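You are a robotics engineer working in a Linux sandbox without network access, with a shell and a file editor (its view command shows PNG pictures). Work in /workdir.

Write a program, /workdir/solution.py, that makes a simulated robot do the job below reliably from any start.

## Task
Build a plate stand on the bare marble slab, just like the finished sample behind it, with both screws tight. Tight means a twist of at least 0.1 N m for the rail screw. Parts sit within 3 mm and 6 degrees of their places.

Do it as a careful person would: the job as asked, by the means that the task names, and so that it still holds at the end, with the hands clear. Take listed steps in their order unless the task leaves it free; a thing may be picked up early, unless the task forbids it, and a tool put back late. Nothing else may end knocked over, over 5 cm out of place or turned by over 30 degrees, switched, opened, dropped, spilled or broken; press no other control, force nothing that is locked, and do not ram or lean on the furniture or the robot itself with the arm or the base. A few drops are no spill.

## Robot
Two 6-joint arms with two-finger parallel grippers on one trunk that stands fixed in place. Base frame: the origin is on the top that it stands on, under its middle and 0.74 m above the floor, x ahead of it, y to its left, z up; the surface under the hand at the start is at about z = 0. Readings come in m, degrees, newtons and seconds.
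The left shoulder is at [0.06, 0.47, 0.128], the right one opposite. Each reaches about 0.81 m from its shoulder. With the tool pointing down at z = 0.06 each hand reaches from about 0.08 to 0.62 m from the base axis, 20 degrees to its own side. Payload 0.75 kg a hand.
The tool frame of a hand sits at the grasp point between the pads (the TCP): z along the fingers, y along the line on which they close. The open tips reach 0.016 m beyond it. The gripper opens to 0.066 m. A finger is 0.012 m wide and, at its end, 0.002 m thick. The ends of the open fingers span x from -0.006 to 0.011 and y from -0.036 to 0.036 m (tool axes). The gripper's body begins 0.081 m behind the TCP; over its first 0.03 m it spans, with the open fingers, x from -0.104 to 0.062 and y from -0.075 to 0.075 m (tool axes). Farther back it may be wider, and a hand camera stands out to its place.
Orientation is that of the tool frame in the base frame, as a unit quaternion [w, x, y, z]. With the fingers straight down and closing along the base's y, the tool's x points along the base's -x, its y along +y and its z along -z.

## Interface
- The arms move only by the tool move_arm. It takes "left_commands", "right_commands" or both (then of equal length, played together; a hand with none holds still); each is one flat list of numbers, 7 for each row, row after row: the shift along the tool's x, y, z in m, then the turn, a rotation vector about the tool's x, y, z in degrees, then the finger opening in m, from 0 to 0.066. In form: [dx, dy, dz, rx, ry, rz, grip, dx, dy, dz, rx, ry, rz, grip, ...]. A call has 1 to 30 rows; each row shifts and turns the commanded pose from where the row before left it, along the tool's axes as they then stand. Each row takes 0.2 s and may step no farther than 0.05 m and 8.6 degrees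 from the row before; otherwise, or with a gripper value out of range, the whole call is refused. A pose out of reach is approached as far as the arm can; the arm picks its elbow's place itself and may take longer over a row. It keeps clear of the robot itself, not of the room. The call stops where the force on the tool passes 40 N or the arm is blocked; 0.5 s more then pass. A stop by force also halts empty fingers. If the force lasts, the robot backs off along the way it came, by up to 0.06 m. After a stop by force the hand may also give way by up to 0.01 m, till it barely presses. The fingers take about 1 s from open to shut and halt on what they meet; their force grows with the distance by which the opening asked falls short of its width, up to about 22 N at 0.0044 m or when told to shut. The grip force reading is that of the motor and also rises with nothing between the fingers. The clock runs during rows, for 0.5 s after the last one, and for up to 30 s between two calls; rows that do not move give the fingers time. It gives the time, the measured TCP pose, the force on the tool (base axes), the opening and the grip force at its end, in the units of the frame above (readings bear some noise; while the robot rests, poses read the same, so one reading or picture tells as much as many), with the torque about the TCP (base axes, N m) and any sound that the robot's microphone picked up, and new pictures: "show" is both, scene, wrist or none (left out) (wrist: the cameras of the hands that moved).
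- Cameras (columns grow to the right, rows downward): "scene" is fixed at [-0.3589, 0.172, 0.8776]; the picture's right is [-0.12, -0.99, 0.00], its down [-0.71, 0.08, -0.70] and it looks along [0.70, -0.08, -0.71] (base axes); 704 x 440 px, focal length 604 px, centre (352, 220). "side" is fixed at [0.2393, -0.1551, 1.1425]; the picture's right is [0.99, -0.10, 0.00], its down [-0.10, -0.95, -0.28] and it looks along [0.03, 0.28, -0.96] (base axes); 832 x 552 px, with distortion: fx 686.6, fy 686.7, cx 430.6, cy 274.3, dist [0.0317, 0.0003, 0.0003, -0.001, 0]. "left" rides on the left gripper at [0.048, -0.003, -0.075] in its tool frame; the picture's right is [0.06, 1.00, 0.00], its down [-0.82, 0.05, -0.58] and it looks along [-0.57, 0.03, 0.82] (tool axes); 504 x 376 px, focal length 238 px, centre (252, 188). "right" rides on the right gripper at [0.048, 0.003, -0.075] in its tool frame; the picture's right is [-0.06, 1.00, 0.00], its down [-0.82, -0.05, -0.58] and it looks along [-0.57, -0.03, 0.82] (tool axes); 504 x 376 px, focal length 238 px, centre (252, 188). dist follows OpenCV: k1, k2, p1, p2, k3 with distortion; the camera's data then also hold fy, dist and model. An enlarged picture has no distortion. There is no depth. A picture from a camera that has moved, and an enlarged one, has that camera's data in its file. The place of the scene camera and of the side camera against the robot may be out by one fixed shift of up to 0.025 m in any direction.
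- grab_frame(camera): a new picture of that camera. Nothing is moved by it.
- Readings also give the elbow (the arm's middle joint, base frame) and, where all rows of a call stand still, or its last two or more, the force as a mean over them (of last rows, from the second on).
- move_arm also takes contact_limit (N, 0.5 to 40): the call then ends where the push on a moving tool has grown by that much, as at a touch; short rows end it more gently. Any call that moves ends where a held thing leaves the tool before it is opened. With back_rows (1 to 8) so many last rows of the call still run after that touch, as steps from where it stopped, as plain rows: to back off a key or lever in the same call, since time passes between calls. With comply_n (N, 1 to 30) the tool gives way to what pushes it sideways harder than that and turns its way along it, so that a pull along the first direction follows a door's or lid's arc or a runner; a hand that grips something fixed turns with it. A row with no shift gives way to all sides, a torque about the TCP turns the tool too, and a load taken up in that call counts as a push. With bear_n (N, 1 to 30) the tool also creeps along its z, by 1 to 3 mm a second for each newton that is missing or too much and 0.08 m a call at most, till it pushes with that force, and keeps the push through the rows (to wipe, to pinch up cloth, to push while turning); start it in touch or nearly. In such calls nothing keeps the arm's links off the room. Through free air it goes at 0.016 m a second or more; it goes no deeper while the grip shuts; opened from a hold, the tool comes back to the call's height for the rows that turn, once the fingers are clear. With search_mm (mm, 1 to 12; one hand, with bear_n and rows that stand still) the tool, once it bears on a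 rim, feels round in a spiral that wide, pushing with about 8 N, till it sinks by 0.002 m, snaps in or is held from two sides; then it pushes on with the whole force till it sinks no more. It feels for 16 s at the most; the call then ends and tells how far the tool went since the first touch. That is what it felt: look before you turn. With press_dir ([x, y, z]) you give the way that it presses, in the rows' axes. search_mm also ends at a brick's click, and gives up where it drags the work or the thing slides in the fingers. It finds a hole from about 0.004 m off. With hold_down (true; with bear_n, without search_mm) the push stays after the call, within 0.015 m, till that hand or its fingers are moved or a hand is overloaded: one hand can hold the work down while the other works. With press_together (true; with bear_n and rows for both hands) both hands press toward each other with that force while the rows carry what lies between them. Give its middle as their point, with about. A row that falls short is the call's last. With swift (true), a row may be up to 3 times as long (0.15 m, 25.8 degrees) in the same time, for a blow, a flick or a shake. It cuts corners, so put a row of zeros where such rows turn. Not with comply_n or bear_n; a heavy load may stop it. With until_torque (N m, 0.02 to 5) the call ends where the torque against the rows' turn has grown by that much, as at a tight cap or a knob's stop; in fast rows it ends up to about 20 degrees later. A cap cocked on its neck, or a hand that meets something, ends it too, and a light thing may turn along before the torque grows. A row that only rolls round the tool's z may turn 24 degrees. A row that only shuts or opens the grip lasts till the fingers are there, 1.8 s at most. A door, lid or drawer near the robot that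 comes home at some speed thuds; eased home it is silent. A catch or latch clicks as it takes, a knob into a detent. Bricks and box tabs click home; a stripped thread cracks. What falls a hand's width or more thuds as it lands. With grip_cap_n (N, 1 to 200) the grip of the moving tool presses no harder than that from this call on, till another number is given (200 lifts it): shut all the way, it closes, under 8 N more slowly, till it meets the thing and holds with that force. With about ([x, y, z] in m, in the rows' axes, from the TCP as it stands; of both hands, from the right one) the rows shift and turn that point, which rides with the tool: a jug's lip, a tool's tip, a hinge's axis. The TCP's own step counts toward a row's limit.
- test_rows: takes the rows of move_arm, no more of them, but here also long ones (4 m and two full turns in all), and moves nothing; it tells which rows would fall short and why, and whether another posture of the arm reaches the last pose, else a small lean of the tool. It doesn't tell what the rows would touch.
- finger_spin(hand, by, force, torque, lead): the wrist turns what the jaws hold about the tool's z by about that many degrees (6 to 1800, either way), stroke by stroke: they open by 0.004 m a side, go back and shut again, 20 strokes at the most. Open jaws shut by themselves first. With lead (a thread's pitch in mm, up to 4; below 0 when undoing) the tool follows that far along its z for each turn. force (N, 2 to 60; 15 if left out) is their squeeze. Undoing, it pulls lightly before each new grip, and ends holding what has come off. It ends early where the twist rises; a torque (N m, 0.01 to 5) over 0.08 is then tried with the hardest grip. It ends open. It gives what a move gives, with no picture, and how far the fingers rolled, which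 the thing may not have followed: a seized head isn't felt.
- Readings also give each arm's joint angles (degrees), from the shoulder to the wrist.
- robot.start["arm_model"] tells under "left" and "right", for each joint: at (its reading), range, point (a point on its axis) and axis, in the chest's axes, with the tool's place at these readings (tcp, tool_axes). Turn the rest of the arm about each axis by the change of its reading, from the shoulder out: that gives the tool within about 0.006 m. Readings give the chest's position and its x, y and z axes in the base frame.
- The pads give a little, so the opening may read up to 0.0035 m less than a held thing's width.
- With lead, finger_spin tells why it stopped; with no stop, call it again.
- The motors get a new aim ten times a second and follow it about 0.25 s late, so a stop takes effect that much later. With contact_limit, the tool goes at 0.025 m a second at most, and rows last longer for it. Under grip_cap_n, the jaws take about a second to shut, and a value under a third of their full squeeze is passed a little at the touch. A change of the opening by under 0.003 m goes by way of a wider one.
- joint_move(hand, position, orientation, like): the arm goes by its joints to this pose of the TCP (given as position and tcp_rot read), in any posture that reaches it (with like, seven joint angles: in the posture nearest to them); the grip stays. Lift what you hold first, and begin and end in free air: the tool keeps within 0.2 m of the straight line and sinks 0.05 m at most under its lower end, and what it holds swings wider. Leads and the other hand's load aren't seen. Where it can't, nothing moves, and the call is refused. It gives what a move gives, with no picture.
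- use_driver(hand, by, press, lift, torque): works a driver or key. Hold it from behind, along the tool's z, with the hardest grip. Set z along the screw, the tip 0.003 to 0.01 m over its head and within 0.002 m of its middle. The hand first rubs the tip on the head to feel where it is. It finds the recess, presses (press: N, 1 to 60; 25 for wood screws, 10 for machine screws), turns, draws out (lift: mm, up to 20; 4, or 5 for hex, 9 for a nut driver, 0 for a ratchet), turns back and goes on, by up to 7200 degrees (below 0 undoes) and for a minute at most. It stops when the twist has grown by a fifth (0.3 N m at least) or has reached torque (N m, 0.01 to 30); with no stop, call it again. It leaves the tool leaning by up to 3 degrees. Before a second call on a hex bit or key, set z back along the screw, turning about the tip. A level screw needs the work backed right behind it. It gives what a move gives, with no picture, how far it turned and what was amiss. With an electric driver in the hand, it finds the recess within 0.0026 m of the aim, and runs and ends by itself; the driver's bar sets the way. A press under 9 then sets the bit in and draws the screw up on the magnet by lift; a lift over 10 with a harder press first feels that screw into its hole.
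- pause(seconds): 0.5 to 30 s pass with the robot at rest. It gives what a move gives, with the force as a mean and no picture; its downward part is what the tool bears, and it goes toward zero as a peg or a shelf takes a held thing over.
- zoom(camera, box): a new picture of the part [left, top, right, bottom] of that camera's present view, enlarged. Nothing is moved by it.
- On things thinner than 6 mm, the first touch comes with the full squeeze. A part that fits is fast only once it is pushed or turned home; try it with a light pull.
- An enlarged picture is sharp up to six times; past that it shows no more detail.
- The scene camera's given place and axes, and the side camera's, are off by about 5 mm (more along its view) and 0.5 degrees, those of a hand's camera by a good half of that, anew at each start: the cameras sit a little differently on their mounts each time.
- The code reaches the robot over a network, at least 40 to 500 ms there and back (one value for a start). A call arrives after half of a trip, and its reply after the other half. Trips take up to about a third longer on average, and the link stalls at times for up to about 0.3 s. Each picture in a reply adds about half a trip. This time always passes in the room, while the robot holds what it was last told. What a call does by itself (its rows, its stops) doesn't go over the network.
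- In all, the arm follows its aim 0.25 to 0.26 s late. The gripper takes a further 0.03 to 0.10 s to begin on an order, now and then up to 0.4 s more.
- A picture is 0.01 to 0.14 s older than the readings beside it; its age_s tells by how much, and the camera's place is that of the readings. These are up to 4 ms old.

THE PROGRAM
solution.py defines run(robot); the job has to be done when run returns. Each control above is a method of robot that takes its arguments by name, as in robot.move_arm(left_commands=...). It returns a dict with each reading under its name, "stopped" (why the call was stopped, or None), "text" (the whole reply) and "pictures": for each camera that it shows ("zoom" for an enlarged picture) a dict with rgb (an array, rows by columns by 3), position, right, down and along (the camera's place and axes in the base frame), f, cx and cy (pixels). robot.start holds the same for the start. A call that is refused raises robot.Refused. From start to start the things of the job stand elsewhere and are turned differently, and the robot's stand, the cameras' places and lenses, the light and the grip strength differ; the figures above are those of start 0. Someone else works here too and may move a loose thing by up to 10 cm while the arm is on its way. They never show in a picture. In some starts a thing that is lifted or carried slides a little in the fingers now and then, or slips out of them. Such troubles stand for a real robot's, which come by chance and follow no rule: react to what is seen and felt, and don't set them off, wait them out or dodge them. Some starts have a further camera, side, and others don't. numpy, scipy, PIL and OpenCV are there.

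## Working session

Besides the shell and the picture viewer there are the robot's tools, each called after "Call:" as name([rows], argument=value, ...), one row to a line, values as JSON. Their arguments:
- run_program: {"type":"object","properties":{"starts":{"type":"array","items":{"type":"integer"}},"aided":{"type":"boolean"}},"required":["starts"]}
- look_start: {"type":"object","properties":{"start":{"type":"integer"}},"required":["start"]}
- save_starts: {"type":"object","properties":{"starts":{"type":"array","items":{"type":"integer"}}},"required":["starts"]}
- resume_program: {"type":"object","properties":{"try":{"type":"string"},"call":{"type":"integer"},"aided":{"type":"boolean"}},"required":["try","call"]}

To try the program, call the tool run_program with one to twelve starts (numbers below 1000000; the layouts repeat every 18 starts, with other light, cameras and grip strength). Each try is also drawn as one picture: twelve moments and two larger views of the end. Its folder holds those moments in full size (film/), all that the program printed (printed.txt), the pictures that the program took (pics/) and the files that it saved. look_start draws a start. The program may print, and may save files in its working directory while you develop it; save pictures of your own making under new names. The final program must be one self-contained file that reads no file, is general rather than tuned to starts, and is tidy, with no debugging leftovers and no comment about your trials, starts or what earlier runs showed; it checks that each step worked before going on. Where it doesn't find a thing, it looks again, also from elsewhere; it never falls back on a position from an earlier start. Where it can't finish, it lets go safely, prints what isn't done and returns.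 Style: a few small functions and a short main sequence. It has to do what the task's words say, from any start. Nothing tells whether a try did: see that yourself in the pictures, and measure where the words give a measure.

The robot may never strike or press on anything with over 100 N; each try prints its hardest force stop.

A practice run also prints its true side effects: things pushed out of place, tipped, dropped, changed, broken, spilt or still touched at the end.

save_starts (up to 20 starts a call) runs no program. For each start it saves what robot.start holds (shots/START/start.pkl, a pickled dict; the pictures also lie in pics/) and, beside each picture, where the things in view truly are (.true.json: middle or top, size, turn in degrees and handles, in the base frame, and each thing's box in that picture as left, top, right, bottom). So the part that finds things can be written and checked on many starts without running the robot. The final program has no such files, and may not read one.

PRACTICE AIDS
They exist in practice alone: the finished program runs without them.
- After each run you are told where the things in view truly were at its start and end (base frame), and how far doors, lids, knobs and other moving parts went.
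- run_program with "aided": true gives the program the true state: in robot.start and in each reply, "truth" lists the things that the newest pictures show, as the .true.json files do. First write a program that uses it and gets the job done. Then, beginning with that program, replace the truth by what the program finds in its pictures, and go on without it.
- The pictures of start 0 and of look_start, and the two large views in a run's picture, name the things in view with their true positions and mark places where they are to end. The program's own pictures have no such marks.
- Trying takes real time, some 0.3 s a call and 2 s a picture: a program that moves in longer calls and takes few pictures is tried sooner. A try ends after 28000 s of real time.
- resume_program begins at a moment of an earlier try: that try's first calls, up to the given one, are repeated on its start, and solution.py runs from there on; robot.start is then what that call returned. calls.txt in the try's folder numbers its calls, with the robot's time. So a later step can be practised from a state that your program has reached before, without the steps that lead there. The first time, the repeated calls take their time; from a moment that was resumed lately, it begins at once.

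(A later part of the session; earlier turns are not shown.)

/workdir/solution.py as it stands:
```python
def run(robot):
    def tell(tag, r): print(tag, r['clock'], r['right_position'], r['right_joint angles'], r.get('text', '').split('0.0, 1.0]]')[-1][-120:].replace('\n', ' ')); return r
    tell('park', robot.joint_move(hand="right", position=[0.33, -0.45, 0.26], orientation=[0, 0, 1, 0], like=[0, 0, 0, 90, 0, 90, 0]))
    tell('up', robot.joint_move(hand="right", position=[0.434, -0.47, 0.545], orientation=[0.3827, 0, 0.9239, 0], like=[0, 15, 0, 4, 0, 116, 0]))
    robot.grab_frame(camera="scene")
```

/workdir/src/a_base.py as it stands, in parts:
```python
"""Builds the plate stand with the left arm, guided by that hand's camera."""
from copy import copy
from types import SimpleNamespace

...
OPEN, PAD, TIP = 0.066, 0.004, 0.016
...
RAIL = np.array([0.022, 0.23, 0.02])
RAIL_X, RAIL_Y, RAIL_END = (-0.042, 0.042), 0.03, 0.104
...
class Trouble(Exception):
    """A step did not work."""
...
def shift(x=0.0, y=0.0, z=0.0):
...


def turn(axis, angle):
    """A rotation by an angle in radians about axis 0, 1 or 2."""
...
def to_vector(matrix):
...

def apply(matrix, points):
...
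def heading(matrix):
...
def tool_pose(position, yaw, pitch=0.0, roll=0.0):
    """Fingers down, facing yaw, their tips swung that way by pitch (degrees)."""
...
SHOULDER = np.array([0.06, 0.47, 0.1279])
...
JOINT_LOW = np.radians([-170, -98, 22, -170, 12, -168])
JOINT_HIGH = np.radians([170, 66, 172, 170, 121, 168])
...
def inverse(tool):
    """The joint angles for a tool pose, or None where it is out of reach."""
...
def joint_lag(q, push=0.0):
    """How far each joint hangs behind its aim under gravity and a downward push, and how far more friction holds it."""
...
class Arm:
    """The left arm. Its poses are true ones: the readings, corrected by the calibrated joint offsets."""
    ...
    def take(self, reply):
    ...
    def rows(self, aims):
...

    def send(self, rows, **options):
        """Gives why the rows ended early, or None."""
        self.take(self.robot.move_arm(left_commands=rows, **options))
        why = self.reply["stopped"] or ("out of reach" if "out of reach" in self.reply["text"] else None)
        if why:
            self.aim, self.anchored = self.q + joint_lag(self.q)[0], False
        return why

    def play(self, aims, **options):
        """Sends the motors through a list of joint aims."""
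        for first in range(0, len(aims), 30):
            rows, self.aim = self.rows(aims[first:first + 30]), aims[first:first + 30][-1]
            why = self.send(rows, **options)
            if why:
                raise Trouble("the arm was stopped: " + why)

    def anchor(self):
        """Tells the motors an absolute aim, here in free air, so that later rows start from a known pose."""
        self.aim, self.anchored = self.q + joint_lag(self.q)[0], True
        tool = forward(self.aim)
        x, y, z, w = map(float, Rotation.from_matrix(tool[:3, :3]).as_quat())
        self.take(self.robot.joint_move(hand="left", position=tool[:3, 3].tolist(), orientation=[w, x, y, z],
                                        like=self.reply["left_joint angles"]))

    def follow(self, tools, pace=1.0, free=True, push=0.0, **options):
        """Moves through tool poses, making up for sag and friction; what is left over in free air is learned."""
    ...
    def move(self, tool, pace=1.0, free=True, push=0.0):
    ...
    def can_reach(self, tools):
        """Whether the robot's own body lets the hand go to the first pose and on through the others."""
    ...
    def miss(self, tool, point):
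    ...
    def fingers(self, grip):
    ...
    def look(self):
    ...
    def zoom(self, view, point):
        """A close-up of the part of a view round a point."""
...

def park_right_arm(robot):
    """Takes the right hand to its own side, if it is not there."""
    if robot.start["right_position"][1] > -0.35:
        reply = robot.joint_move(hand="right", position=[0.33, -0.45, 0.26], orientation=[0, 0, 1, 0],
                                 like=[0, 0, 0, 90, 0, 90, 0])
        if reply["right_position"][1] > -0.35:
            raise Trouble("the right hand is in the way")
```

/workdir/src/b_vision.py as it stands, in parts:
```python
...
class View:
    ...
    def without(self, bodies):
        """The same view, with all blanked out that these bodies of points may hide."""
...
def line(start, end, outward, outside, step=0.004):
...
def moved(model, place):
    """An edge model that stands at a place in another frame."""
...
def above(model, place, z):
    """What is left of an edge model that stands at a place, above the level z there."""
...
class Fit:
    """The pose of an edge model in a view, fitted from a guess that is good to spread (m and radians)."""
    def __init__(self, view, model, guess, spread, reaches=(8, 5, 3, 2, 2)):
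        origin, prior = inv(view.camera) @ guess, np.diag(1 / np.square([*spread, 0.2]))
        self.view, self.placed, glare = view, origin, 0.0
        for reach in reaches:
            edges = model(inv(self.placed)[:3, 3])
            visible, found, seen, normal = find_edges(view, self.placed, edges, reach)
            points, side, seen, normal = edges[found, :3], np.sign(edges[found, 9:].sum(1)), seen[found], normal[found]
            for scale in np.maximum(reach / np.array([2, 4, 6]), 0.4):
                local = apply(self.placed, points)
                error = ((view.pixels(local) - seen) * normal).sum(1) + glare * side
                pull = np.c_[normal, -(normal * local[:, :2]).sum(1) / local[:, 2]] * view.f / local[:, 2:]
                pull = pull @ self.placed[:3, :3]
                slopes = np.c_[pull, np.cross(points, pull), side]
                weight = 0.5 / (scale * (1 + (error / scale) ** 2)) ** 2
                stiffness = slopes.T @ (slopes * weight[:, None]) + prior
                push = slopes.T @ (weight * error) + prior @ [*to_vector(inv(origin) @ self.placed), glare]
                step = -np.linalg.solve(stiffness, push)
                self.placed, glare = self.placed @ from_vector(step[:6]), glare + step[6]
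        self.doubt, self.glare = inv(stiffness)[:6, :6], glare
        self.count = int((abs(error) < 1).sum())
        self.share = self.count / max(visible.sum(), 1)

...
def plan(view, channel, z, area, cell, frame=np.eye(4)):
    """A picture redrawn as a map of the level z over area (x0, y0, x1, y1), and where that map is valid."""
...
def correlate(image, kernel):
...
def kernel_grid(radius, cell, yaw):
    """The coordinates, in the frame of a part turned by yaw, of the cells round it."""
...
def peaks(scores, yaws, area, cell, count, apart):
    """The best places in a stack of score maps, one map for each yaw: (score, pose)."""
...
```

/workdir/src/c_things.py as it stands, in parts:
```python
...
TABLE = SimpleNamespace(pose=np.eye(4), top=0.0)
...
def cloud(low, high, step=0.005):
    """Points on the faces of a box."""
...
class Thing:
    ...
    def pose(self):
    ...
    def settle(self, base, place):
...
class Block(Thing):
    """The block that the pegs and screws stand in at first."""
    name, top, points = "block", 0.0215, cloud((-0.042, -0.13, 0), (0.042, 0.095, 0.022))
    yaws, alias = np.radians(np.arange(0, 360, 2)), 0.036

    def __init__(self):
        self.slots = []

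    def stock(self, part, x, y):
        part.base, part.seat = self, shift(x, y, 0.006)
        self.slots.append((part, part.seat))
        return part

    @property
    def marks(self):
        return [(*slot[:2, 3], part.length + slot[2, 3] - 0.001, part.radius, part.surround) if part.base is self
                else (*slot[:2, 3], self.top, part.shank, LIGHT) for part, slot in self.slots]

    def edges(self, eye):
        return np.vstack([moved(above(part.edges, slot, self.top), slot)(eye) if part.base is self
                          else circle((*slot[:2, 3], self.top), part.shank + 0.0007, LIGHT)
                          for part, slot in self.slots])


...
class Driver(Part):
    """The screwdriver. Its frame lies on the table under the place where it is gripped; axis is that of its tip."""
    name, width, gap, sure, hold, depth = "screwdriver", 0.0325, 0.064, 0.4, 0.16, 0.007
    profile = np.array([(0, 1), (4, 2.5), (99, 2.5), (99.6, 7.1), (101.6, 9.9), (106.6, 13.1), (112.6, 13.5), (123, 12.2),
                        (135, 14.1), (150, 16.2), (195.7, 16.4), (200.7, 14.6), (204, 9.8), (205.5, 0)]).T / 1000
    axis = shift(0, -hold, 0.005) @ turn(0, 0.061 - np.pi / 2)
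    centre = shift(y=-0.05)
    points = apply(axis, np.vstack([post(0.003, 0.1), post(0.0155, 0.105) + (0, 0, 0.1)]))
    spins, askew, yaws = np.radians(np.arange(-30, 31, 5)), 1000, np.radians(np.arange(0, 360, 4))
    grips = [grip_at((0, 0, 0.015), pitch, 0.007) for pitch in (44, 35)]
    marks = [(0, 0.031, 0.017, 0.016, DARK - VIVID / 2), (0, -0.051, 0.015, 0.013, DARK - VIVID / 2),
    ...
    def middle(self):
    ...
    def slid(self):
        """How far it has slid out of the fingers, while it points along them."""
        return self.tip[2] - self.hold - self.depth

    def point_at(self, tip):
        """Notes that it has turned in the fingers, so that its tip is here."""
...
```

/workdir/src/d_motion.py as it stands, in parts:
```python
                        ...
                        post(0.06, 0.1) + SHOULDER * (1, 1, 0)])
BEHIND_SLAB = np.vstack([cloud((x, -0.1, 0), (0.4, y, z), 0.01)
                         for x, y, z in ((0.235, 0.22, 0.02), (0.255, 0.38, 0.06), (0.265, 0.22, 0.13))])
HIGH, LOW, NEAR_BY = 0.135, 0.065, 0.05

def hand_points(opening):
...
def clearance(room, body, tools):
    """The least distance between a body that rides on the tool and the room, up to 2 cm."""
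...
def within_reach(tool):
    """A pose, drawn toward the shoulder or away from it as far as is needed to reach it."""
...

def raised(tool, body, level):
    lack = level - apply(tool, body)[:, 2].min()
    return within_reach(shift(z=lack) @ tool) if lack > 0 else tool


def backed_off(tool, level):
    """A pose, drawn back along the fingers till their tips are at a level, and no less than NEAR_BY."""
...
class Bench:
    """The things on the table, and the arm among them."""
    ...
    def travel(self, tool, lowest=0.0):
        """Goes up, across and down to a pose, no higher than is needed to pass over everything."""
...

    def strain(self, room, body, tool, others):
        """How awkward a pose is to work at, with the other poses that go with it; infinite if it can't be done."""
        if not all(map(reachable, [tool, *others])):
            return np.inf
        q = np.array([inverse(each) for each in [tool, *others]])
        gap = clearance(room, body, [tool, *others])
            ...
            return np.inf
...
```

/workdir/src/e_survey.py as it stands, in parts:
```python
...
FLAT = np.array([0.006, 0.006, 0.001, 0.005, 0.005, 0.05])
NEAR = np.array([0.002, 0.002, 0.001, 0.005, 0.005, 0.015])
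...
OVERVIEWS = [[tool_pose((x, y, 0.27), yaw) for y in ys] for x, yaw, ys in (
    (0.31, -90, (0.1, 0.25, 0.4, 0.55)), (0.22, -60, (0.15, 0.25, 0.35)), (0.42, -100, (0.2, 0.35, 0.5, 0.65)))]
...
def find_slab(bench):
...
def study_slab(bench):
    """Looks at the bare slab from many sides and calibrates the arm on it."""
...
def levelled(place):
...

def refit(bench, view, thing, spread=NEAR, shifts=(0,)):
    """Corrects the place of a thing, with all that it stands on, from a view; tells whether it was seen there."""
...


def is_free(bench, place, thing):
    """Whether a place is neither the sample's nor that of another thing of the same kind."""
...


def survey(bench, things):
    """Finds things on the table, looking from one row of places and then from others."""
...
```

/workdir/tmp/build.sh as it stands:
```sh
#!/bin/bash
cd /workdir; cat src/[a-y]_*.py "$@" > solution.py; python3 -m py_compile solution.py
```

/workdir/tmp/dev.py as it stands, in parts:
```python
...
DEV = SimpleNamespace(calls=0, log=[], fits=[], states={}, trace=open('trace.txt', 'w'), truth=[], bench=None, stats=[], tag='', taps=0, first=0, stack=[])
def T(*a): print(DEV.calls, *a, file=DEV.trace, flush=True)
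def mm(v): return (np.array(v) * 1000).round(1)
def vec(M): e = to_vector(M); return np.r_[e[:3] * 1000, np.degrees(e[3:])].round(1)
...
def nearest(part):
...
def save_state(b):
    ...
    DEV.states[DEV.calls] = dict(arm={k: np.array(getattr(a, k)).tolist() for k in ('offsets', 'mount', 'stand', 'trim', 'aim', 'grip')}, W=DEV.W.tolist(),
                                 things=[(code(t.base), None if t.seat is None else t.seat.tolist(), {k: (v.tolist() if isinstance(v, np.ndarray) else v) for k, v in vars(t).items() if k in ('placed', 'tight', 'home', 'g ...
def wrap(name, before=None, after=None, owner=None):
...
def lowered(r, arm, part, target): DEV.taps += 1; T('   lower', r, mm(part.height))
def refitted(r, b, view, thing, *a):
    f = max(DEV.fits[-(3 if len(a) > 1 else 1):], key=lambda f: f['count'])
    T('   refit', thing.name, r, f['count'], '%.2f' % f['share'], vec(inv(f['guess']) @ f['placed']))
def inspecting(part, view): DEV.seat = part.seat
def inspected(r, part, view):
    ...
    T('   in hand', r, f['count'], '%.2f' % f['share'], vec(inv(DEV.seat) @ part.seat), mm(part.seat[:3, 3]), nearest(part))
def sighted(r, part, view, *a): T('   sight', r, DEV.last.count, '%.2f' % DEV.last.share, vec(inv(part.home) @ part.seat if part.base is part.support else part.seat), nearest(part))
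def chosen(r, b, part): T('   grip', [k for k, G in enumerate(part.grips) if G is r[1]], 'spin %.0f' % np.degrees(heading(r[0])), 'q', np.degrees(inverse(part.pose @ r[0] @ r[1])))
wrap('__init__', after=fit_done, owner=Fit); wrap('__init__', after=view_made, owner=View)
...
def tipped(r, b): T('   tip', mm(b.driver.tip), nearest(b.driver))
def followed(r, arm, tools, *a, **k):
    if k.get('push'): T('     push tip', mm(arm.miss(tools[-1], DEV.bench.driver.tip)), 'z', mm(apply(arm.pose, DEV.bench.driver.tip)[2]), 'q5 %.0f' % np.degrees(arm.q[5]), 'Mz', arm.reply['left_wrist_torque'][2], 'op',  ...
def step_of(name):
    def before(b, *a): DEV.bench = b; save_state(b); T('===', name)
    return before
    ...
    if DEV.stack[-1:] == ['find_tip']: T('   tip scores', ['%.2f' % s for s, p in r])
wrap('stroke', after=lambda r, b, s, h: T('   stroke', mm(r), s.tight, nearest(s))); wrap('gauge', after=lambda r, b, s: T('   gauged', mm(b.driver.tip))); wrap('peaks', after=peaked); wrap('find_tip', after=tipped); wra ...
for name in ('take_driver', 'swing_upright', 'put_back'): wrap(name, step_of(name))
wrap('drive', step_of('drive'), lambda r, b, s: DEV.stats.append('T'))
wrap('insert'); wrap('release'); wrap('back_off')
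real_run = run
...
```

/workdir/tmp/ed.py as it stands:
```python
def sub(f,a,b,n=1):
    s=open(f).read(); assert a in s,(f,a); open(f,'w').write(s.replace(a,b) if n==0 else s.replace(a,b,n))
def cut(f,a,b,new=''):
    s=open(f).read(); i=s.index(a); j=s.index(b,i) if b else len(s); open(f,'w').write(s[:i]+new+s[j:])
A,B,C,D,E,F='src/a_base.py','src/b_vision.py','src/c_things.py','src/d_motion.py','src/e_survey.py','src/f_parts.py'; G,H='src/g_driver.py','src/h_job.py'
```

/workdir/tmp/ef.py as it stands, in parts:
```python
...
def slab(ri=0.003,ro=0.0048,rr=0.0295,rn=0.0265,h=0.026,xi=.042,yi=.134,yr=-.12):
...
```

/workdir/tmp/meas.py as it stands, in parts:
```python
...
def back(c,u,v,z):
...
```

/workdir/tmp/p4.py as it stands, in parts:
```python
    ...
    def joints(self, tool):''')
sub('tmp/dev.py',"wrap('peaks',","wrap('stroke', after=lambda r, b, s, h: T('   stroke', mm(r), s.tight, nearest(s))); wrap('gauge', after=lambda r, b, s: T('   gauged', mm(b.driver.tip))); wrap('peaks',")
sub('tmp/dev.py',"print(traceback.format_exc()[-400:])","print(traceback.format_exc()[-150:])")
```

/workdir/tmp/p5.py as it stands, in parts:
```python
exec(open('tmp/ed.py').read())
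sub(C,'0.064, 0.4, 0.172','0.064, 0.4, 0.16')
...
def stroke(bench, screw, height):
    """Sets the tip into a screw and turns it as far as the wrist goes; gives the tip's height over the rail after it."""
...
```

```bash
cd /workdir; cp -r src old/src_036; python3 - <<'E'
exec(open('tmp/ed.py').read())
# --- base
cut(A,'    def send(self','    def anchor(self)','''    def play(self, aims, **options):
        """Sends the motors through a list of joint aims."""
        for batch in (aims[first:first + 30] for first in range(0, len(aims), 30)):
            self.take(self.robot.move_arm(left_commands=self.rows(batch), **options))
            self.aim = batch[-1]
            if self.reply["stopped"] or "out of reach" in self.reply["text"]:
                self.aim, self.anchored = self.q + joint_lag(self.q)[0], False
                raise Trouble(self.reply["stopped"] or "a pose is out of reach")

''')
cut(A,'def park_right_arm',None,'''def park_right_arm(robot):
    """Takes the right hand to its own side. An arm that is overstretched and won't fold is raised there instead."""
    reply = robot.start
    for position, orientation, like in (([0.33, -0.45, 0.26], [0, 0, 1, 0], [0, 0, 0, 90, 0, 90, 0]),
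                                        ([0.434, -0.47, 0.545], [0.3827, 0, 0.9239, 0], [0, 15, 0, 4, 0, 116, 0])):
        if reply["right_position"][1] > -0.35:
            reply = robot.joint_move(hand="right", position=position, orientation=orientation, like=like)
    if reply["right_position"][1] > -0.35:
        raise Trouble("the right hand is in the way")


''')
sub(A,'from copy import copy\n','from contextlib import suppress\nfrom copy import copy\nfrom itertools import product\n')
# --- vision
sub(B,'''        self.count = int((abs(error) < 1).sum())
        self.share = self.count / max(visible.sum(), 1)''','''        self.count, self.visible = (abs(error) < 1).sum(), visible.sum()
        self.share = self.count / max(self.visible, 1)''')
sub(B,'self.doubt, self.glare = inv(stiffness)[:6, :6], glare','self.doubt = inv(stiffness)[:6, :6]')
# --- things
sub(C,'yaws, alias = np.radians(np.arange(0, 360, 2)), 0.036','yaws, alias, pulled = np.radians(np.arange(0, 360, 2)), 0.036, False')
sub(C,'"screwdriver", 0.0325, 0.064,','"screwdriver", 0.0325, 0.055,')
sub(C,'''        """How far it has slid out of the fingers, while it points along them."""
        return self.tip[2] - self.hold - self.depth''','''        """How far it has slid out of the fingers."""
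        return norm(self.tip - (0, 0, self.depth)) - self.hold''')
# --- motion
cut(D,'BEHIND_SLAB =','HIGH, LOW','''BEHIND_SLAB = np.vstack([cloud((x, -0.1, 0), (0.4, y, z), 0.01) for x, y, z in (
    (0.243, 0.22, 0.02), (0.265, 0.22, 0.04), (0.272, 0.22, 0.09), (0.29, 0.22, 0.13))]
    + [cloud((0.255, 0.22, 0), (0.4, 0.38, 0.06), 0.01)])
''')
# --- survey
cut(E,'def refit(','def is_free','''def refit(bench, thing, spread=NEAR, shifts=(0,)):
    """Takes a picture, and corrects from it the place of a thing, with all that it stands on."""
    root, view = thing.root, bench.arm.look()
    others = [part for part in (*bench.parts, bench.driver)
              if part is not thing and part.root.base and (part.root is not thing or thing is bench.slab)]
    clear = view.without(apply(part.pose, part.points) for part in others)
    guess = levelled(root.seat) @ inv(root.seat) @ thing.pose
    fit = max((Fit(clear, thing.edges, guess @ shift(0, y), spread) for y in shifts), key=lambda f: f.count * f.share)
    if fit.share > 0.3 and fit.count > 25:
        root.seat = fit.pose @ inv(thing.pose) @ root.seat
    elif fit.share <= 0.3 and fit.visible > 40:
        root.base = None
        raise Trouble(f"the {thing.name} is not where it was")
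    return view


''')
E
cat > src/f_parts.py <<'E'
# ---------------------------------------------------------------- taking a part

IN_HOLE = np.array([0.0008, 0.0008, 0.002, 0.04, 0.04, 0.02])


def sight(part, view, spread=IN_HOLE):
    """Corrects a part's seat on its base from a view."""
    fit = Fit(view, above(part.edges, part.seat, part.base.top), part.pose, spread, (8, 6, 4, 2, 2))
    if fit.share < 0.35:
        raise Trouble(f"the {part.name} is not seen on the {part.base.name}")
    part.settle(part.base, fit.pose)


def locate(bench, part):
    """Corrects the place of a part that is to be taken from a new picture."""
    view = refit(bench, part.root, FLAT, part.root.alias * np.array([0, 1, -1]))
    if part.root is not part and part.name != "screw":
        sight(part, view)


def approach(tool):
    """The poses of the hand that go with a grip: before it, at it and after the lift."""
    return [tool @ shift(z=-NEAR_BY), tool @ shift(z=-NEAR_BY / 2), tool, shift(z=0.03) @ tool]


def placing(bench, part, grip, room):
    """The least awkward way to hold a part at its home with a grip: (strain, turn about its axis)."""
    body, options = hand_points(part.gap), []
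    for angle in part.turns:
        tool = part.support.pose @ part.home @ turn(2, angle) @ grip
        others = [tool @ shift(z=-NEAR_BY), shift(z=part.entry + 0.03) @ tool]
        options.append((strain(room, body, tool, others), angle))
    return min(options)


def choose_grip(bench, part):
    """The turn about its axis and the grip that make both taking and placing a part least awkward."""
    room, body, options = bench.room(without=part), hand_points(part.gap), []
    for rank, grip in enumerate(part.grips):
        later = (placing(bench, part, grip, room)[0] if part.support else 0) + 0.15 * rank
        for spin in part.spins if later < np.inf else ():
            tool = part.pose @ turn(2, spin) @ grip
            options.append((later + part.askew * spin**2 + strain(room, body, tool, approach(tool)), spin, grip))
    for cost, spin, grip in sorted(options, key=lambda option: option[0]):
        if cost < np.inf and bench.arm.can_reach(approach(part.pose @ turn(2, spin) @ grip)):
            return spin, grip
    if part.base is bench.block and not bench.block.pulled:
        pull_block(bench)
        return choose_grip(bench, part)
    raise Trouble("the hand can't get at the " + part.name)


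def grasp(bench, part):
    """Closes the fingers on a part, after looking at it from afar and from near by; gives its turn in the grip."""
    arm = bench.arm
    if not part.root.base:
        survey(bench, [part.root])
    spin, grip = choose_grip(bench, part)

    def tool():
        return part.pose @ turn(2, spin) @ grip

    arm.grip = OPEN
    bench.travel(within_reach(backed_off(tool(), HIGH)), HIGH - 0.02)
    locate(bench, part)
    if norm(arm.pose[:3, 3] - tool()[:3, 3]) > NEAR_BY + 0.025:
        arm.grip = min(OPEN, part.gap + 0.015)
        arm.move(tool() @ shift(z=-NEAR_BY))
        locate(bench, part)
    arm.fingers(part.gap)
    arm.move(tool() @ shift(z=-0.02), 0.6)
    arm.move(tool(), 0.3)
    if norm(arm.miss(tool(), (0, 0, 0))) > 0.0045:
        raise Trouble("the fingers met something beside the " + part.name)
    arm.fingers(0)
    if abs(arm.opening - part.width) > 0.002 + 0.03 * part.width:
        raise Trouble("the fingers missed the " + part.name)
    if part.home is None:
        part.home = levelled(part.pose)
    part.origin, part.grip, part.taken_at = (part.base, part.seat), grip, arm.pose
    part.base, part.seat = arm, pose(-(inv(tool()) @ arm.pose)[:3, 3] * (1, 0, 1)) @ inv(grip)
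    return spin


def fetch(bench, part):
    """Takes up a part; gives its turn in the grip."""
    arm, spin = bench.arm, grasp(bench, part)
    arm.move(shift(z=0.025) @ arm.pose, 0.25, free=False)
    if arm.opening < part.width / 2:
        raise Trouble(f"the {part.name} slipped out")
    return spin


def let_go(arm, part):
    arm.fingers(part.gap)
    arm.move(arm.pose @ shift(z=-0.02), 0.4, free=False)
    arm.grip = min(OPEN, part.gap + 0.015)
    arm.move(arm.pose @ shift(z=0.02 - NEAR_BY))


def pull_block(bench):
    """Makes room for the hand: draws the block, by its last peg, a little away from the shoulder."""
    arm, block, peg = bench.arm, bench.block, bench.pegs[-1]
    block.pulled = True
    grasp(bench, peg)
    way = (block.pose[:3, 3] - SHOULDER) * (1, 1, 0)
    step = pose(0.038 * way / norm(way))
    arm.move(step @ arm.pose, 0.2, free=False)
    block.seat, (peg.base, peg.seat) = step @ block.seat, peg.origin
    let_go(arm, peg)
    refit(bench, block, FLAT)


# ---------------------------------------------------------------- putting it in its place

def inspect(part, view):
    """Finds how a part sits in the fingers, in which it may have swung; tells whether it was seen."""
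    seats = [shift(PAD) @ turn(1, angle) @ shift(-PAD) @ part.seat for angle in (0, 0.07, -0.07, 0.15, -0.15)]
    model = above(part.edges, inv(part.support.pose) @ part.pose, part.support.top)
    fit, seat = max(((Fit(view, moved(model, seat), view.arm.pose, part.play), seat) for seat in seats),
                    key=lambda pair: pair[0].count)
    if fit.share > 0.28:
        part.settle(view.arm, fit.pose @ seat)
    return fit.share > 0.28


def lower(arm, part, target):
    """Lowers a part step by step till it is home or meets something; tells whether it has gone in."""
    arm.move(target(part.entry + 0.005), 0.4)
    for step, height in enumerate(np.linspace(part.entry - 0.005, -0.001, int(part.entry / 0.006) + 1)):
        arm.move(target(height), 0.2, free=False)
        if part.swings and step == 0:
            inspect(part, arm.look())
        if part.height > height + 0.0028:
            break
    return part.height < part.entry - 0.005


def spiral(count, step):
    """The count-th of some sideways shifts that lie ever farther round the middle."""
    return turn(2, 2.4 * count) @ shift(step * np.sqrt(max(count - 1, 0))) @ turn(2, -2.4 * count)


def view_home(bench, part):
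    """Looks at the home of a part, from its vantage if it has one, and corrects the place of its support."""
    if part.vantage is not None:
        bench.travel(within_reach(part.support.pose @ part.home @ part.vantage), LOW if bench.held else 0.0)
    return refit(bench, part.support)


def insert(bench, part):
    """Brings the held part into its place, trying a little farther round each time that it lands on the rim."""
    arm, nudge = bench.arm, np.eye(4)
    angle = placing(bench, part, inv(part.seat), bench.room())[1]

    def target(height):
        return part.support.pose @ part.home @ shift(z=height) @ nudge @ turn(2, angle) @ inv(part.seat)

    if part.swings:
        view_home(bench, part)
    bench.travel(target(part.entry + 0.022), LOW)
    for count in range(16):
        view, nudge = refit(bench, part.support), spiral(count, 0.0004)
        if not inspect(part, arm.zoom(view, part.pose[:3, 3]) if part.name == "screw" else view):
            raise Trouble(f"the {part.name} is not seen in the fingers")
        if lower(arm, part, target):
            return
        if part.slender and abs(part.height - part.entry) > 0.002:
            part.seat = part.seat @ shift(z=part.entry - part.height)
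        arm.move(shift(z=0.015) @ arm.pose, 0.4)
    raise Trouble(f"the {part.name} does not go into its place")


def check(bench, part):
    """Looks whether a part is home."""
    if part.vantage is not None:
        bench.arm.grip = OPEN
    sight(part, view_home(bench, part), np.maximum(IN_HOLE, 0.002))
    if norm((part.seat - part.home)[:3, 3]) > 0.003:
        raise Trouble(f"the {part.name} is not home")


def mount(bench, part):
    """Takes a part to its place."""
    if part is not bench.held:
        fetch(bench, part)
    insert(bench, part)
    part.base, part.seat = part.support, part.home
    let_go(bench.arm, part)
    check(bench, part)
    part.placed = True


E
cat > src/g_driver.py <<'E'
# ---------------------------------------------------------------- running the screws down by hand

STROKE = (135, -135)  # the wrist's roll in degrees at the start and at the end of a stroke
HEAD, BESIDE = 0.004, -0.015  # the height of a screw's head, and where the rail is touched beside it
FINGERTIPS, LOOSE_GRIP = np.array([0, 0, TIP]), 0.018


def over(screw, tip, height, roll=STROKE[0], aside=0.0):
    """The pose with a tip at a height over the rail at a screw, and the wrist rolled so many degrees."""
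    point = apply(screw.support.pose, (0, RAIL_END + aside, RAIL[2] + height))
    ahead = np.degrees(np.arctan2(*(point - SHOULDER)[1::-1]))
    return tool_pose(point, ahead + roll) @ pose(-tip)


def roll_to(arm, screw, tip, height, roll, pace=3, **options):
    tools = [over(screw, tip, height, angle) for angle in np.linspace(arm.roll, roll, 30)]
    arm.follow(tools, pace, free=False, swift=pace > 1, **options)


def touch(arm, screw, tip, start, aside=0.0):
    """Lowers a tip from a height till it bears on something; gives its height there."""
    for height in np.arange(start, -0.025, -0.003):
        tool = over(screw, tip, height, aside=aside)
        arm.move(tool, 0.2, free=False)
        short = arm.miss(tool, tip)[2]
        if short > 0.002:
            return height + short
    raise Trouble("the hand meets nothing at the screw")


def feel_rail(bench, screw, tip):
    """Touches the rail beside a screw with a tip; gives how much farther the tip stands out than was thought."""
    bench.travel(over(screw, tip, 0.025, aside=BESIDE), LOW if bench.held else 0.0)
    refit(bench, screw.support)
    longer = touch(bench.arm, screw, tip, 0.006, BESIDE)
    bench.arm.move(over(screw, tip, longer + 0.018, aside=BESIDE), 0.5, free=False)
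    return longer


def twirl(arm, screw, tip, height):
    """One stroke of the fingers. They turn the screw above its thread, and so draw the rail into line."""
    roll_to(arm, screw, tip, height + 0.003, STROKE[0])
    arm.move(over(screw, tip, height), 0.2, free=False)
    arm.fingers(0)
    screw.support.seat = screw.support.home
    roll_to(arm, screw, tip, height, STROKE[1], push=4)
    arm.fingers(LOOSE_GRIP)


def run_down(bench, screw):
    """Turns a screw in with the fingers, till they feel that its head is down on the rail."""
    arm = bench.arm
    for _ in range(4):
        check(bench, screw.support)
        arm.grip = 0
        tip = FINGERTIPS + (0, 0, feel_rail(bench, screw, FINGERTIPS))
        arm.move(over(screw, tip, 0.017))
        head = touch(arm, screw, tip, 0.009)
        arm.move(over(screw, tip, head + 0.008), 0.5, free=False)
        arm.fingers(LOOSE_GRIP)
        if abs(head - HEAD) < 0.0015:
            screw.home = screw.seat = screw.home @ shift(z=-screw.travel)
            return
        for height in np.arange(head - 0.006, -0.0035, -0.00075):
            twirl(arm, screw, tip, max(height, -0.001))
        arm.move(over(screw, tip, 0.02, arm.roll), 0.5, free=False)
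    raise Trouble("a screw does not go down")


# ---------------------------------------------------------------- the screwdriver

PRESS, TWIST = 10.0, 0.25  # its push in N, and the twist of a tight screw in N m


def easiest(bench, options):
    """Of some lists of poses for the hand with the screwdriver, each with a cost, the one that is least trouble."""
    room, body = bench.room(), hand_points(bench.driver.gap)
    cost, tools = min(((cost + strain(room, body, tools[-1], tools), tools) for cost, tools in options),
                      key=lambda option: option[0])
    if cost == np.inf:
        raise Trouble("there is no room to lay the screwdriver down")
    return tools


def resting_place(bench):
    """The pose of the hand that lays the screwdriver as near to where it lay as can be reached with ease."""
    driver, options = bench.driver, []
    grip = inv(driver.centre) @ shift(y=driver.slid) @ driver.grip
    for x, y, angle in product((0, -0.012, -0.024), (0, 0.012, 0.024), range(-20, 21, 4)):
        tool = shift(x, y) @ driver.home @ driver.centre @ turn(2, np.radians(angle)) @ grip
        cost = 10 * ((np.hypot(x, y) / 0.05) ** 2 + (angle / 30) ** 2)
        options.append((cost, [*approach(tool), shift(0.004, -0.004) @ tool, tool]))
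    return easiest(bench, options)[-1]


def lay_down(bench, rest):
    arm, driver = bench.arm, bench.driver
    arm.move(shift(z=0.004) @ rest, 0.4, free=False)
    arm.move(rest, 0.2, free=False)
    driver.base = None
    let_go(arm, driver)


def take_driver(bench):
    """Takes up the screwdriver. If it can't be gripped straight where it lies, it is first laid more handily."""
    for _ in range(3):
        if abs(fetch(bench, bench.driver)) < np.radians(6):
            return
        lay_down(bench, resting_place(bench))
    raise Trouble("the hand can't get a straight grip on the screwdriver")


def swing_upright(bench):
    """Swings the screwdriver in the fingers till it points along them, with its tip set against a rail."""
    arm, driver = bench.arm, bench.driver
    middle, (x, _, z) = driver.middle, driver.tip - driver.middle
    start, end = np.arctan2(-x, z), middle[0] / driver.hold

    def tool(lean, back=0.0):
        length, level = (np.interp(lean, (start - 0.25, start), ends)
                         for ends in ((driver.hold, np.hypot(x, z)), (0.027, 0.02)))
        place = (RAIL_X[1] - RAIL[0] / 2 - 0.0025 - back - length * np.sin(lean), 0.05, level + length * np.cos(lean))
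        return bench.slab.pose @ tool_pose(place, 0) @ pose(-middle)

    bench.travel(tool(start, 0.025), LOW)
    arm.move(tool(start), 0.3, free=False)
    arm.follow([tool(lean) for lean in np.linspace(start, end - 0.015, 12)], 0.3, free=False)
    driver.point_at(np.array([0, 0, middle[2] + driver.hold]))
    arm.move(shift(z=0.025) @ tool(end, 0.015), 0.3, free=False)


def tip_scores(drawn, cell):
    """How much each place of a map looks like the end of a dark bar that points along x."""
    x, y = kernel_grid(0.01, cell, 0)
    x += 0.0025
    beyond = np.hypot(np.maximum(x, 0), y) - 0.0027
    inside, outside, steps = beyond < -0.0004, abs(beyond - 0.00125) < 0.00075, []
    for side in ((x < 0) & (y < 0), (x < 0) & (y > 0), x > 0.7 * abs(y)):
        steps.append(correlate(drawn, (outside & side) / (outside & side).sum() - (inside & side) / (inside & side).sum()))
    return np.pad((np.min(steps, 0) + np.mean(steps, 0))[45:-45, 45:-45], 45)


def find_tip(bench):
    """Finds the tip in the hand, against the bare table in front of the slab."""
    arm, driver, area, cell = bench.arm, bench.driver, (-0.033, -0.033, 0.033, 0.033), 0.00025
    for place in (0.08, 0.0, 0.14):
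        bench.travel(bench.slab.pose @ tool_pose((-0.125, place, 0.05 + driver.tip[2]), -45), LOW)
        view = arm.zoom(arm.look(), apply(arm.pose, driver.tip))
        drawn, _ = plan(view, np.log(view.bright + 0.01), driver.tip[2], area, cell, arm.pose)
        (score, tip), (rival, _) = peaks([tip_scores(drawn, cell)], [0], area, cell, 2, 0.008)
        if score > max(0.4, 1.3 * rival):
            return driver.point_at(np.r_[tip[:2, 3], driver.tip[2]])
    raise Trouble("the tip of the screwdriver is not seen")


def gauge(bench, screw):
    """Measures where the tip is in the hand: across by eye, and along the line of sight by touch."""
    driver = bench.driver
    find_tip(bench)
    longer, sight_line = feel_rail(bench, screw, driver.tip), driver.tip - bench.arm.mount[:3, 3]
    driver.point_at(driver.tip + longer * sight_line / sight_line[2])
    if abs(driver.slid) > 0.02:
        raise Trouble("the screwdriver has slid far in the fingers")


def set_in(arm, screw, tip):
    """Aims the tip well at a screw and lowers it; gives its height over the rail where it bears."""
    for _ in range(6):
        arm.move(over(screw, tip, HEAD + 0.009), 0.5)
        arm.move(over(screw, tip, HEAD + 0.003), 0.2)
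        if norm(arm.miss(over(screw, tip, HEAD), tip)[:2]) < 0.0008:
            break
    return touch(arm, screw, tip, HEAD - 0.004)


def feels_tight(arm, screw, tip, height):
    """Turns on a little; tells whether the wrist then bears the twist of a tight screw."""
    for roll in arm.roll - np.arange(6, 25, 4):
        arm.follow([over(screw, tip, height, roll)], free=False, push=PRESS)
        if arm.reply["left_wrist_torque"][2] > TWIST:
            return True
    return False


def drive(bench, screw):
    """Turns a screw with the screwdriver till it is tight, measuring the tip anew for each stroke."""
    arm = bench.arm
    for count in range(10):
        gauge(bench, screw)
        tip = apply(spiral(count, 0.0005), bench.driver.tip)
        height = set_in(arm, screw, tip)
        try:
            arm.move(over(screw, tip, height), free=False, push=PRESS)
            roll_to(arm, screw, tip, height, STROKE[1], 1, push=PRESS, until_torque=TWIST)
        except Trouble:
            screw.tight = feels_tight(arm, screw, tip, height)
        arm.move(over(screw, tip, 0.015, arm.roll), 0.4, free=False)
        arm.anchor()
        if screw.tight:
            return
    raise Trouble("a screw does not come tight")


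def put_back(bench):
    """Swings the screwdriver back, by lowering it about its tip, and lays it down."""
    driver, rest = bench.driver, resting_place(bench)
    lying, length, slope = (rest @ inv(driver.grip))[:3, :3], driver.hold + driver.slid, np.arcsin(driver.axis[2, 2])
    arc = [pose(lying @ [0, np.cos(angle) - np.cos(slope), np.sin(angle) - np.sin(slope)] * length) @ rest
           for angle in np.linspace(np.arcsin(-driver.grip[2, 2]) + 0.05, slope + 0.015, 12)]
    arc = easiest(bench, [(100 * y, [shift(y=y) @ tool for tool in arc]) for y in np.arange(0, 0.15, 0.01)])
    bench.travel(arc[0], LOW)
    bench.arm.follow(arc, 0.3, free=False)
    lay_down(bench, rest)


def tighten(bench):
    """Tightens the screws with the screwdriver, and puts it back."""
    driver = bench.driver
    if bench.held:
        put_back(bench)
    take_driver(bench)
    swing_upright(bench)
    for screw in bench.screws:
        if not screw.tight:
            drive(bench, screw)
    put_back(bench)
    survey(bench, [driver])
    off = to_vector(inv(driver.home @ driver.centre) @ driver.pose @ driver.centre)
    if norm(off[:3]) > 0.047 or norm(off[3:]) > np.radians(28):
        raise Trouble("the screwdriver is not back in its place")


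E
cat > src/h_job.py <<'E'
# ---------------------------------------------------------------- the job

def back_off(bench):
    """Gets the hand into free air after something went wrong, and takes stock."""
    arm, part = bench.arm, bench.held
    arm.fingers(arm.grip)
    if part and arm.opening < part.width / 2:
        part.base, part.seat = part.origin
    if not bench.held:
        arm.fingers(min(OPEN, max(arm.opening + 0.012, LOOSE_GRIP)))
    arm.move(within_reach(shift(z=0.03) @ arm.pose), 0.4, free=False)
    arm.anchor()
    if not bench.slab.base:
        bench.slab.settle(TABLE, levelled(find_slab(bench).pose))


def attempt(step, bench, *parts):
    """Does a step, and goes back over it if it did not work."""
    for count in range(6):
        try:
            if count:
                back_off(bench)
            return step(bench, *parts)
        except (Trouble, bench.arm.robot.Refused) as trouble:
            print("That did not work:", trouble)
    raise Trouble("giving up")


def set_aside(bench):
    """Puts what the hand holds back where it was taken."""
    part = bench.held
    if part is bench.driver:
        put_back(bench)
    elif part:
        bench.travel(shift(z=0.025) @ part.taken_at, LOW)
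        bench.arm.move(part.taken_at, 0.2, free=False)
        part.base, part.seat = part.origin
        let_go(bench.arm, part)


def build(bench):
    park_right_arm(bench.arm.robot)
    study_slab(bench)
    survey(bench, [bench.beaker, *bench.rails, bench.block])
    for part in (bench.beaker, *bench.rails):
        attempt(mount, bench, part)
    for screw in bench.screws:
        attempt(mount, bench, screw)
        attempt(run_down, bench, screw)
    attempt(tighten, bench)
    for peg in bench.pegs:
        attempt(mount, bench, peg)


def run(robot):
    bench = Bench(Arm(robot))
    try:
        build(bench)
    except (Trouble, robot.Refused) as trouble:
        undone = [f"placing a {part.name}" for part in bench.parts if not part.placed]
        undone += ["tightening a screw" for screw in bench.screws if not screw.tight]
        print(f"Stopped ({trouble}). Not done:", ", ".join(undone))
    with suppress(Trouble, robot.Refused):
        attempt(set_aside, bench)
        bench.travel(OVERVIEWS[0][2], HIGH)
E
python3 - <<'E'
exec(open('/workdir/tmp/ed.py').read())
cut(D,'    def strain(self',None,'\n')
s=open(D).read().rstrip('\n')+'\n\n\n'; open(D,'w').write(s)
sub(D,'def raised(tool','''def strain(room, body, tool, others):
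    """How awkward a pose is to work at, with the other poses that go with it; infinite if it can't be done."""
    tools = [tool, *others]
    if not all(map(reachable, tools)):
        return np.inf
    q, gap = np.array([inverse(each) for each in tools]), clearance(room, body, tools)
    if gap < 0.0025 or abs(q - q[0]).max() > 1.2:
        return np.inf
    margin = np.minimum(q - JOINT_LOW, JOINT_HIGH - q).min()
    return (q[0, 3] / 0.8) ** 2 + (q[0, 5] / 2) ** 2 + 0.1 / (margin + 0.02) + (0.012 / gap) ** 2


def raised(tool''')
E
tail -30 src/d_motion.py
```

```text
        self.parts = [self.beaker, *self.rails, *self.screws, *self.pegs]

    @property
    def held(self):
        return next((part for part in (*self.parts, self.driver) if part.base is self.arm), None)

    def room(self, without=None):
        things = [thing for thing in (self.slab, self.block, self.driver, *self.parts)
                  if thing is not without and thing.root.base is TABLE]
        behind = [apply(self.slab.pose, BEHIND_SLAB)] if self.slab.base else []
        return cKDTree(np.vstack([ROBOT_BODY, *behind, *(apply(thing.pose, thing.points) for thing in things)]))

    def travel(self, tool, lowest=0.0):
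        """Goes up, across and down to a pose, no higher than is needed to pass over everything."""
        arm, part, room = self.arm, self.held, self.room()
        body = (np.vstack([hand_points(part.width), apply(part.seat, part.points)]) if part
                else hand_points(max(arm.grip, arm.opening)))
        ways = []
        for level in np.arange(lowest, 0.19, 0.012):
            ends = [raised(end, body, level) for end in (arm.pose, tool)]
            path = [raised(step, body, level) for step in arm.sweep(*ends)]
            ways.append((min(clearance(room, body, path), 0.011), -level, path))
            if ways[-1][0] > 0.01:
                break
        path = max(ways, key=lambda way: way[:2])[2]
        for leg in (straight(arm.pose, path[0]), path, straight(path[-1], tool)):
            if norm(to_vector(inv(arm.pose) @ leg[-1]) / np.repeat([0.003, 0.02], 3)) > 1:
                arm.follow(leg)
```

```bash
cd /workdir; python3 - <<'E'
exec(open('tmp/ed.py').read())
sub(F,'pose(-(inv(tool()) @ arm.pose)[:3, 3] * (1, 0, 1))','pose((inv(arm.pose) @ tool())[:3, 3] * (1, 0, 1))')
cut(H,'    if not bench.slab.base:','def attempt','\n\n')
sub(H,'''                back_off(bench)
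''','''                back_off(bench)
            if not bench.slab.base:
                bench.slab.settle(TABLE, levelled(find_slab(bench).pose))
''')
sub(H,'''    """Puts what the hand holds back where it was taken."""
''','''    """Puts what the hand holds back where it was taken, and draws the hand clear."""
    back_off(bench)
''')
sub(H,'''        let_go(bench.arm, part)

''','''        let_go(bench.arm, part)
    bench.travel(PARKED, HIGH)

''')
sub(H,'''        attempt(mount, bench, peg)
''','''        attempt(mount, bench, peg)
    bench.travel(PARKED, HIGH)
''')
cut(H,'    with suppress',None,'''        with suppress(Trouble, robot.Refused):
            set_aside(bench)
''')
sub(H,'def back_off','PARKED = tool_pose((0.31, 0.4, 0.27), -90)\n\n\ndef back_off')
sub(H,'after something went wrong, and takes stock."""','after something went wrong. A part that slipped out is sought where it was."""')
V='tmp/dev.py'
sub(V,"if k in ('placed', 'tight', 'home', 'grip')","if k in ('placed', 'tight', 'home', 'grip', 'pulled', 'taken_at')")
cut(V,'def refitted','def inspecting','''def refitted(r, b, thing, *a):
    f = max(DEV.fits[-(3 if len(a) > 1 else 1):], key=lambda f: f['count'])
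    T('   refit', thing.name, f['count'], '%.2f' % f['share'], vec(inv(f['guess']) @ f['placed']))
''')
sub(V,"T('   sight', r, DEV","T('   sight', part.name, DEV")
sub(V,"'spin %.0f' % np.degrees(heading(r[0])), 'q', np.degrees(inverse(part.pose @ r[0] @ r[1]))","'spin %.0f' % np.degrees(r[0]), 'q', np.degrees(inverse(part.pose @ turn(2, r[0]) @ r[1]))")
cut(V,'def followed','def step_of','''def followed(r, arm, tools, *a, **k):
    if k.get('push', 0) > 5 or (len(a) > 2 and a[2] > 5): T('     push tip', mm(arm.miss(tools[-1], DEV.bench.driver.tip)), 'z', mm(apply(arm.pose, DEV.bench.driver.tip)[2]), 'q5 %.0f' % np.degrees(arm.q[5]), 'Mz', arm.reply['left_wrist_torque'][2], 'op', mm(arm.opening))
    if k.get('push') == 4: T('     twirled', mm(arm.miss(tools[-1], FINGERTIPS)), 'q5 %.0f' % np.degrees(arm.q[5]), 'Mz', arm.reply['left_wrist_torque'][2], 'Fz', arm.reply['left_ft_force'][2], 'op', mm(arm.opening))
''')
sub(V,"wrap('stroke', after=lambda r, b, s, h: T('   stroke', mm(r), s.tight, nearest(s))); ","wrap('touch', after=lambda r, arm, s, tip, h, aside=0: T('   touch', mm(r), 'aside', mm(aside), 'miss', mm(arm.miss(over(s, tip, r, aside=aside), tip)), nearest(s))); wrap('set_in', after=lambda *a: DEV.stats.append('+')); wrap('twirl', after=lambda *a: setattr(DEV, 'taps', DEV.taps + 1)); wrap('resting_place', after=lambda r, b: T('   rest', vec(inv(b.driver.home @ b.driver.centre) @ r @ inv(b.driver.grip) @ b.driver.centre), 'slid', mm(b.driver.slid))); ")
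sub(V,"for name in ('take_driver', 'swing_upright', 'put_back'):","wrap('run_down', lambda b, s: (step_of('run_down')(b), setattr(DEV, 'taps', 0)), lambda r, b, s: DEV.stats.append('w%d' % DEV.taps))\nfor name in ('take_driver', 'swing_upright', 'put_back', 'pull_block'):")
sub(V,"wrap('insert'); wrap('release'); wrap('back_off')","wrap('insert'); wrap('back_off')")
E
cat src/h_job.py; tmp/build.sh tmp/dev.py; python3 -m pyflakes solution.py 2>/dev/null | head; python3 -c "
import os; os.chdir('/tmp'); exec(open('/workdir/solution.py').read())"
```

```text
# ---------------------------------------------------------------- the job

PARKED = tool_pose((0.31, 0.4, 0.27), -90)


def back_off(bench):
    """Gets the hand into free air after something went wrong. A part that slipped out is sought where it was."""
    arm, part = bench.arm, bench.held
    arm.fingers(arm.grip)
    if part and arm.opening < part.width / 2:
        part.base, part.seat = part.origin
    if not bench.held:
        arm.fingers(min(OPEN, max(arm.opening + 0.012, LOOSE_GRIP)))
    arm.move(within_reach(shift(z=0.03) @ arm.pose), 0.4, free=False)
    arm.anchor()


def attempt(step, bench, *parts):
    """Does a step, and goes back over it if it did not work."""
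    for count in range(6):
        try:
            if count:
                back_off(bench)
            if not bench.slab.base:
                bench.slab.settle(TABLE, levelled(find_slab(bench).pose))
            return step(bench, *parts)
        except (Trouble, bench.arm.robot.Refused) as trouble:
            print("That did not work:", trouble)
    raise Trouble("giving up")


def set_aside(bench):
    """Puts what the hand holds back where it was taken, and draws the hand clear."""
    back_off(bench)
    part = bench.held
    if part is bench.driver:
        put_back(bench)
    elif part:
        bench.travel(shift(z=0.025) @ part.taken_at, LOW)
        bench.arm.move(part.taken_at, 0.2, free=False)
        part.base, part.seat = part.origin
        let_go(bench.arm, part)
    bench.travel(PARKED, HIGH)


def build(bench):
    park_right_arm(bench.arm.robot)
    study_slab(bench)
    survey(bench, [bench.beaker, *bench.rails, bench.block])
    for part in (bench.beaker, *bench.rails):
        attempt(mount, bench, part)
    for screw in bench.screws:
        attempt(mount, bench, screw)
        attempt(run_down, bench, screw)
    attempt(tighten, bench)
    for peg in bench.pegs:
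        attempt(mount, bench, peg)
    bench.travel(PARKED, HIGH)


def run(robot):
    bench = Bench(Arm(robot))
    try:
        build(bench)
    except (Trouble, robot.Refused) as trouble:
        undone = [f"placing a {part.name}" for part in bench.parts if not part.placed]
        undone += ["tightening a screw" for screw in bench.screws if not screw.tight]
        print(f"Stopped ({trouble}). Not done:", ", ".join(undone))
        with suppress(Trouble, robot.Refused):
            set_aside(bench)
```

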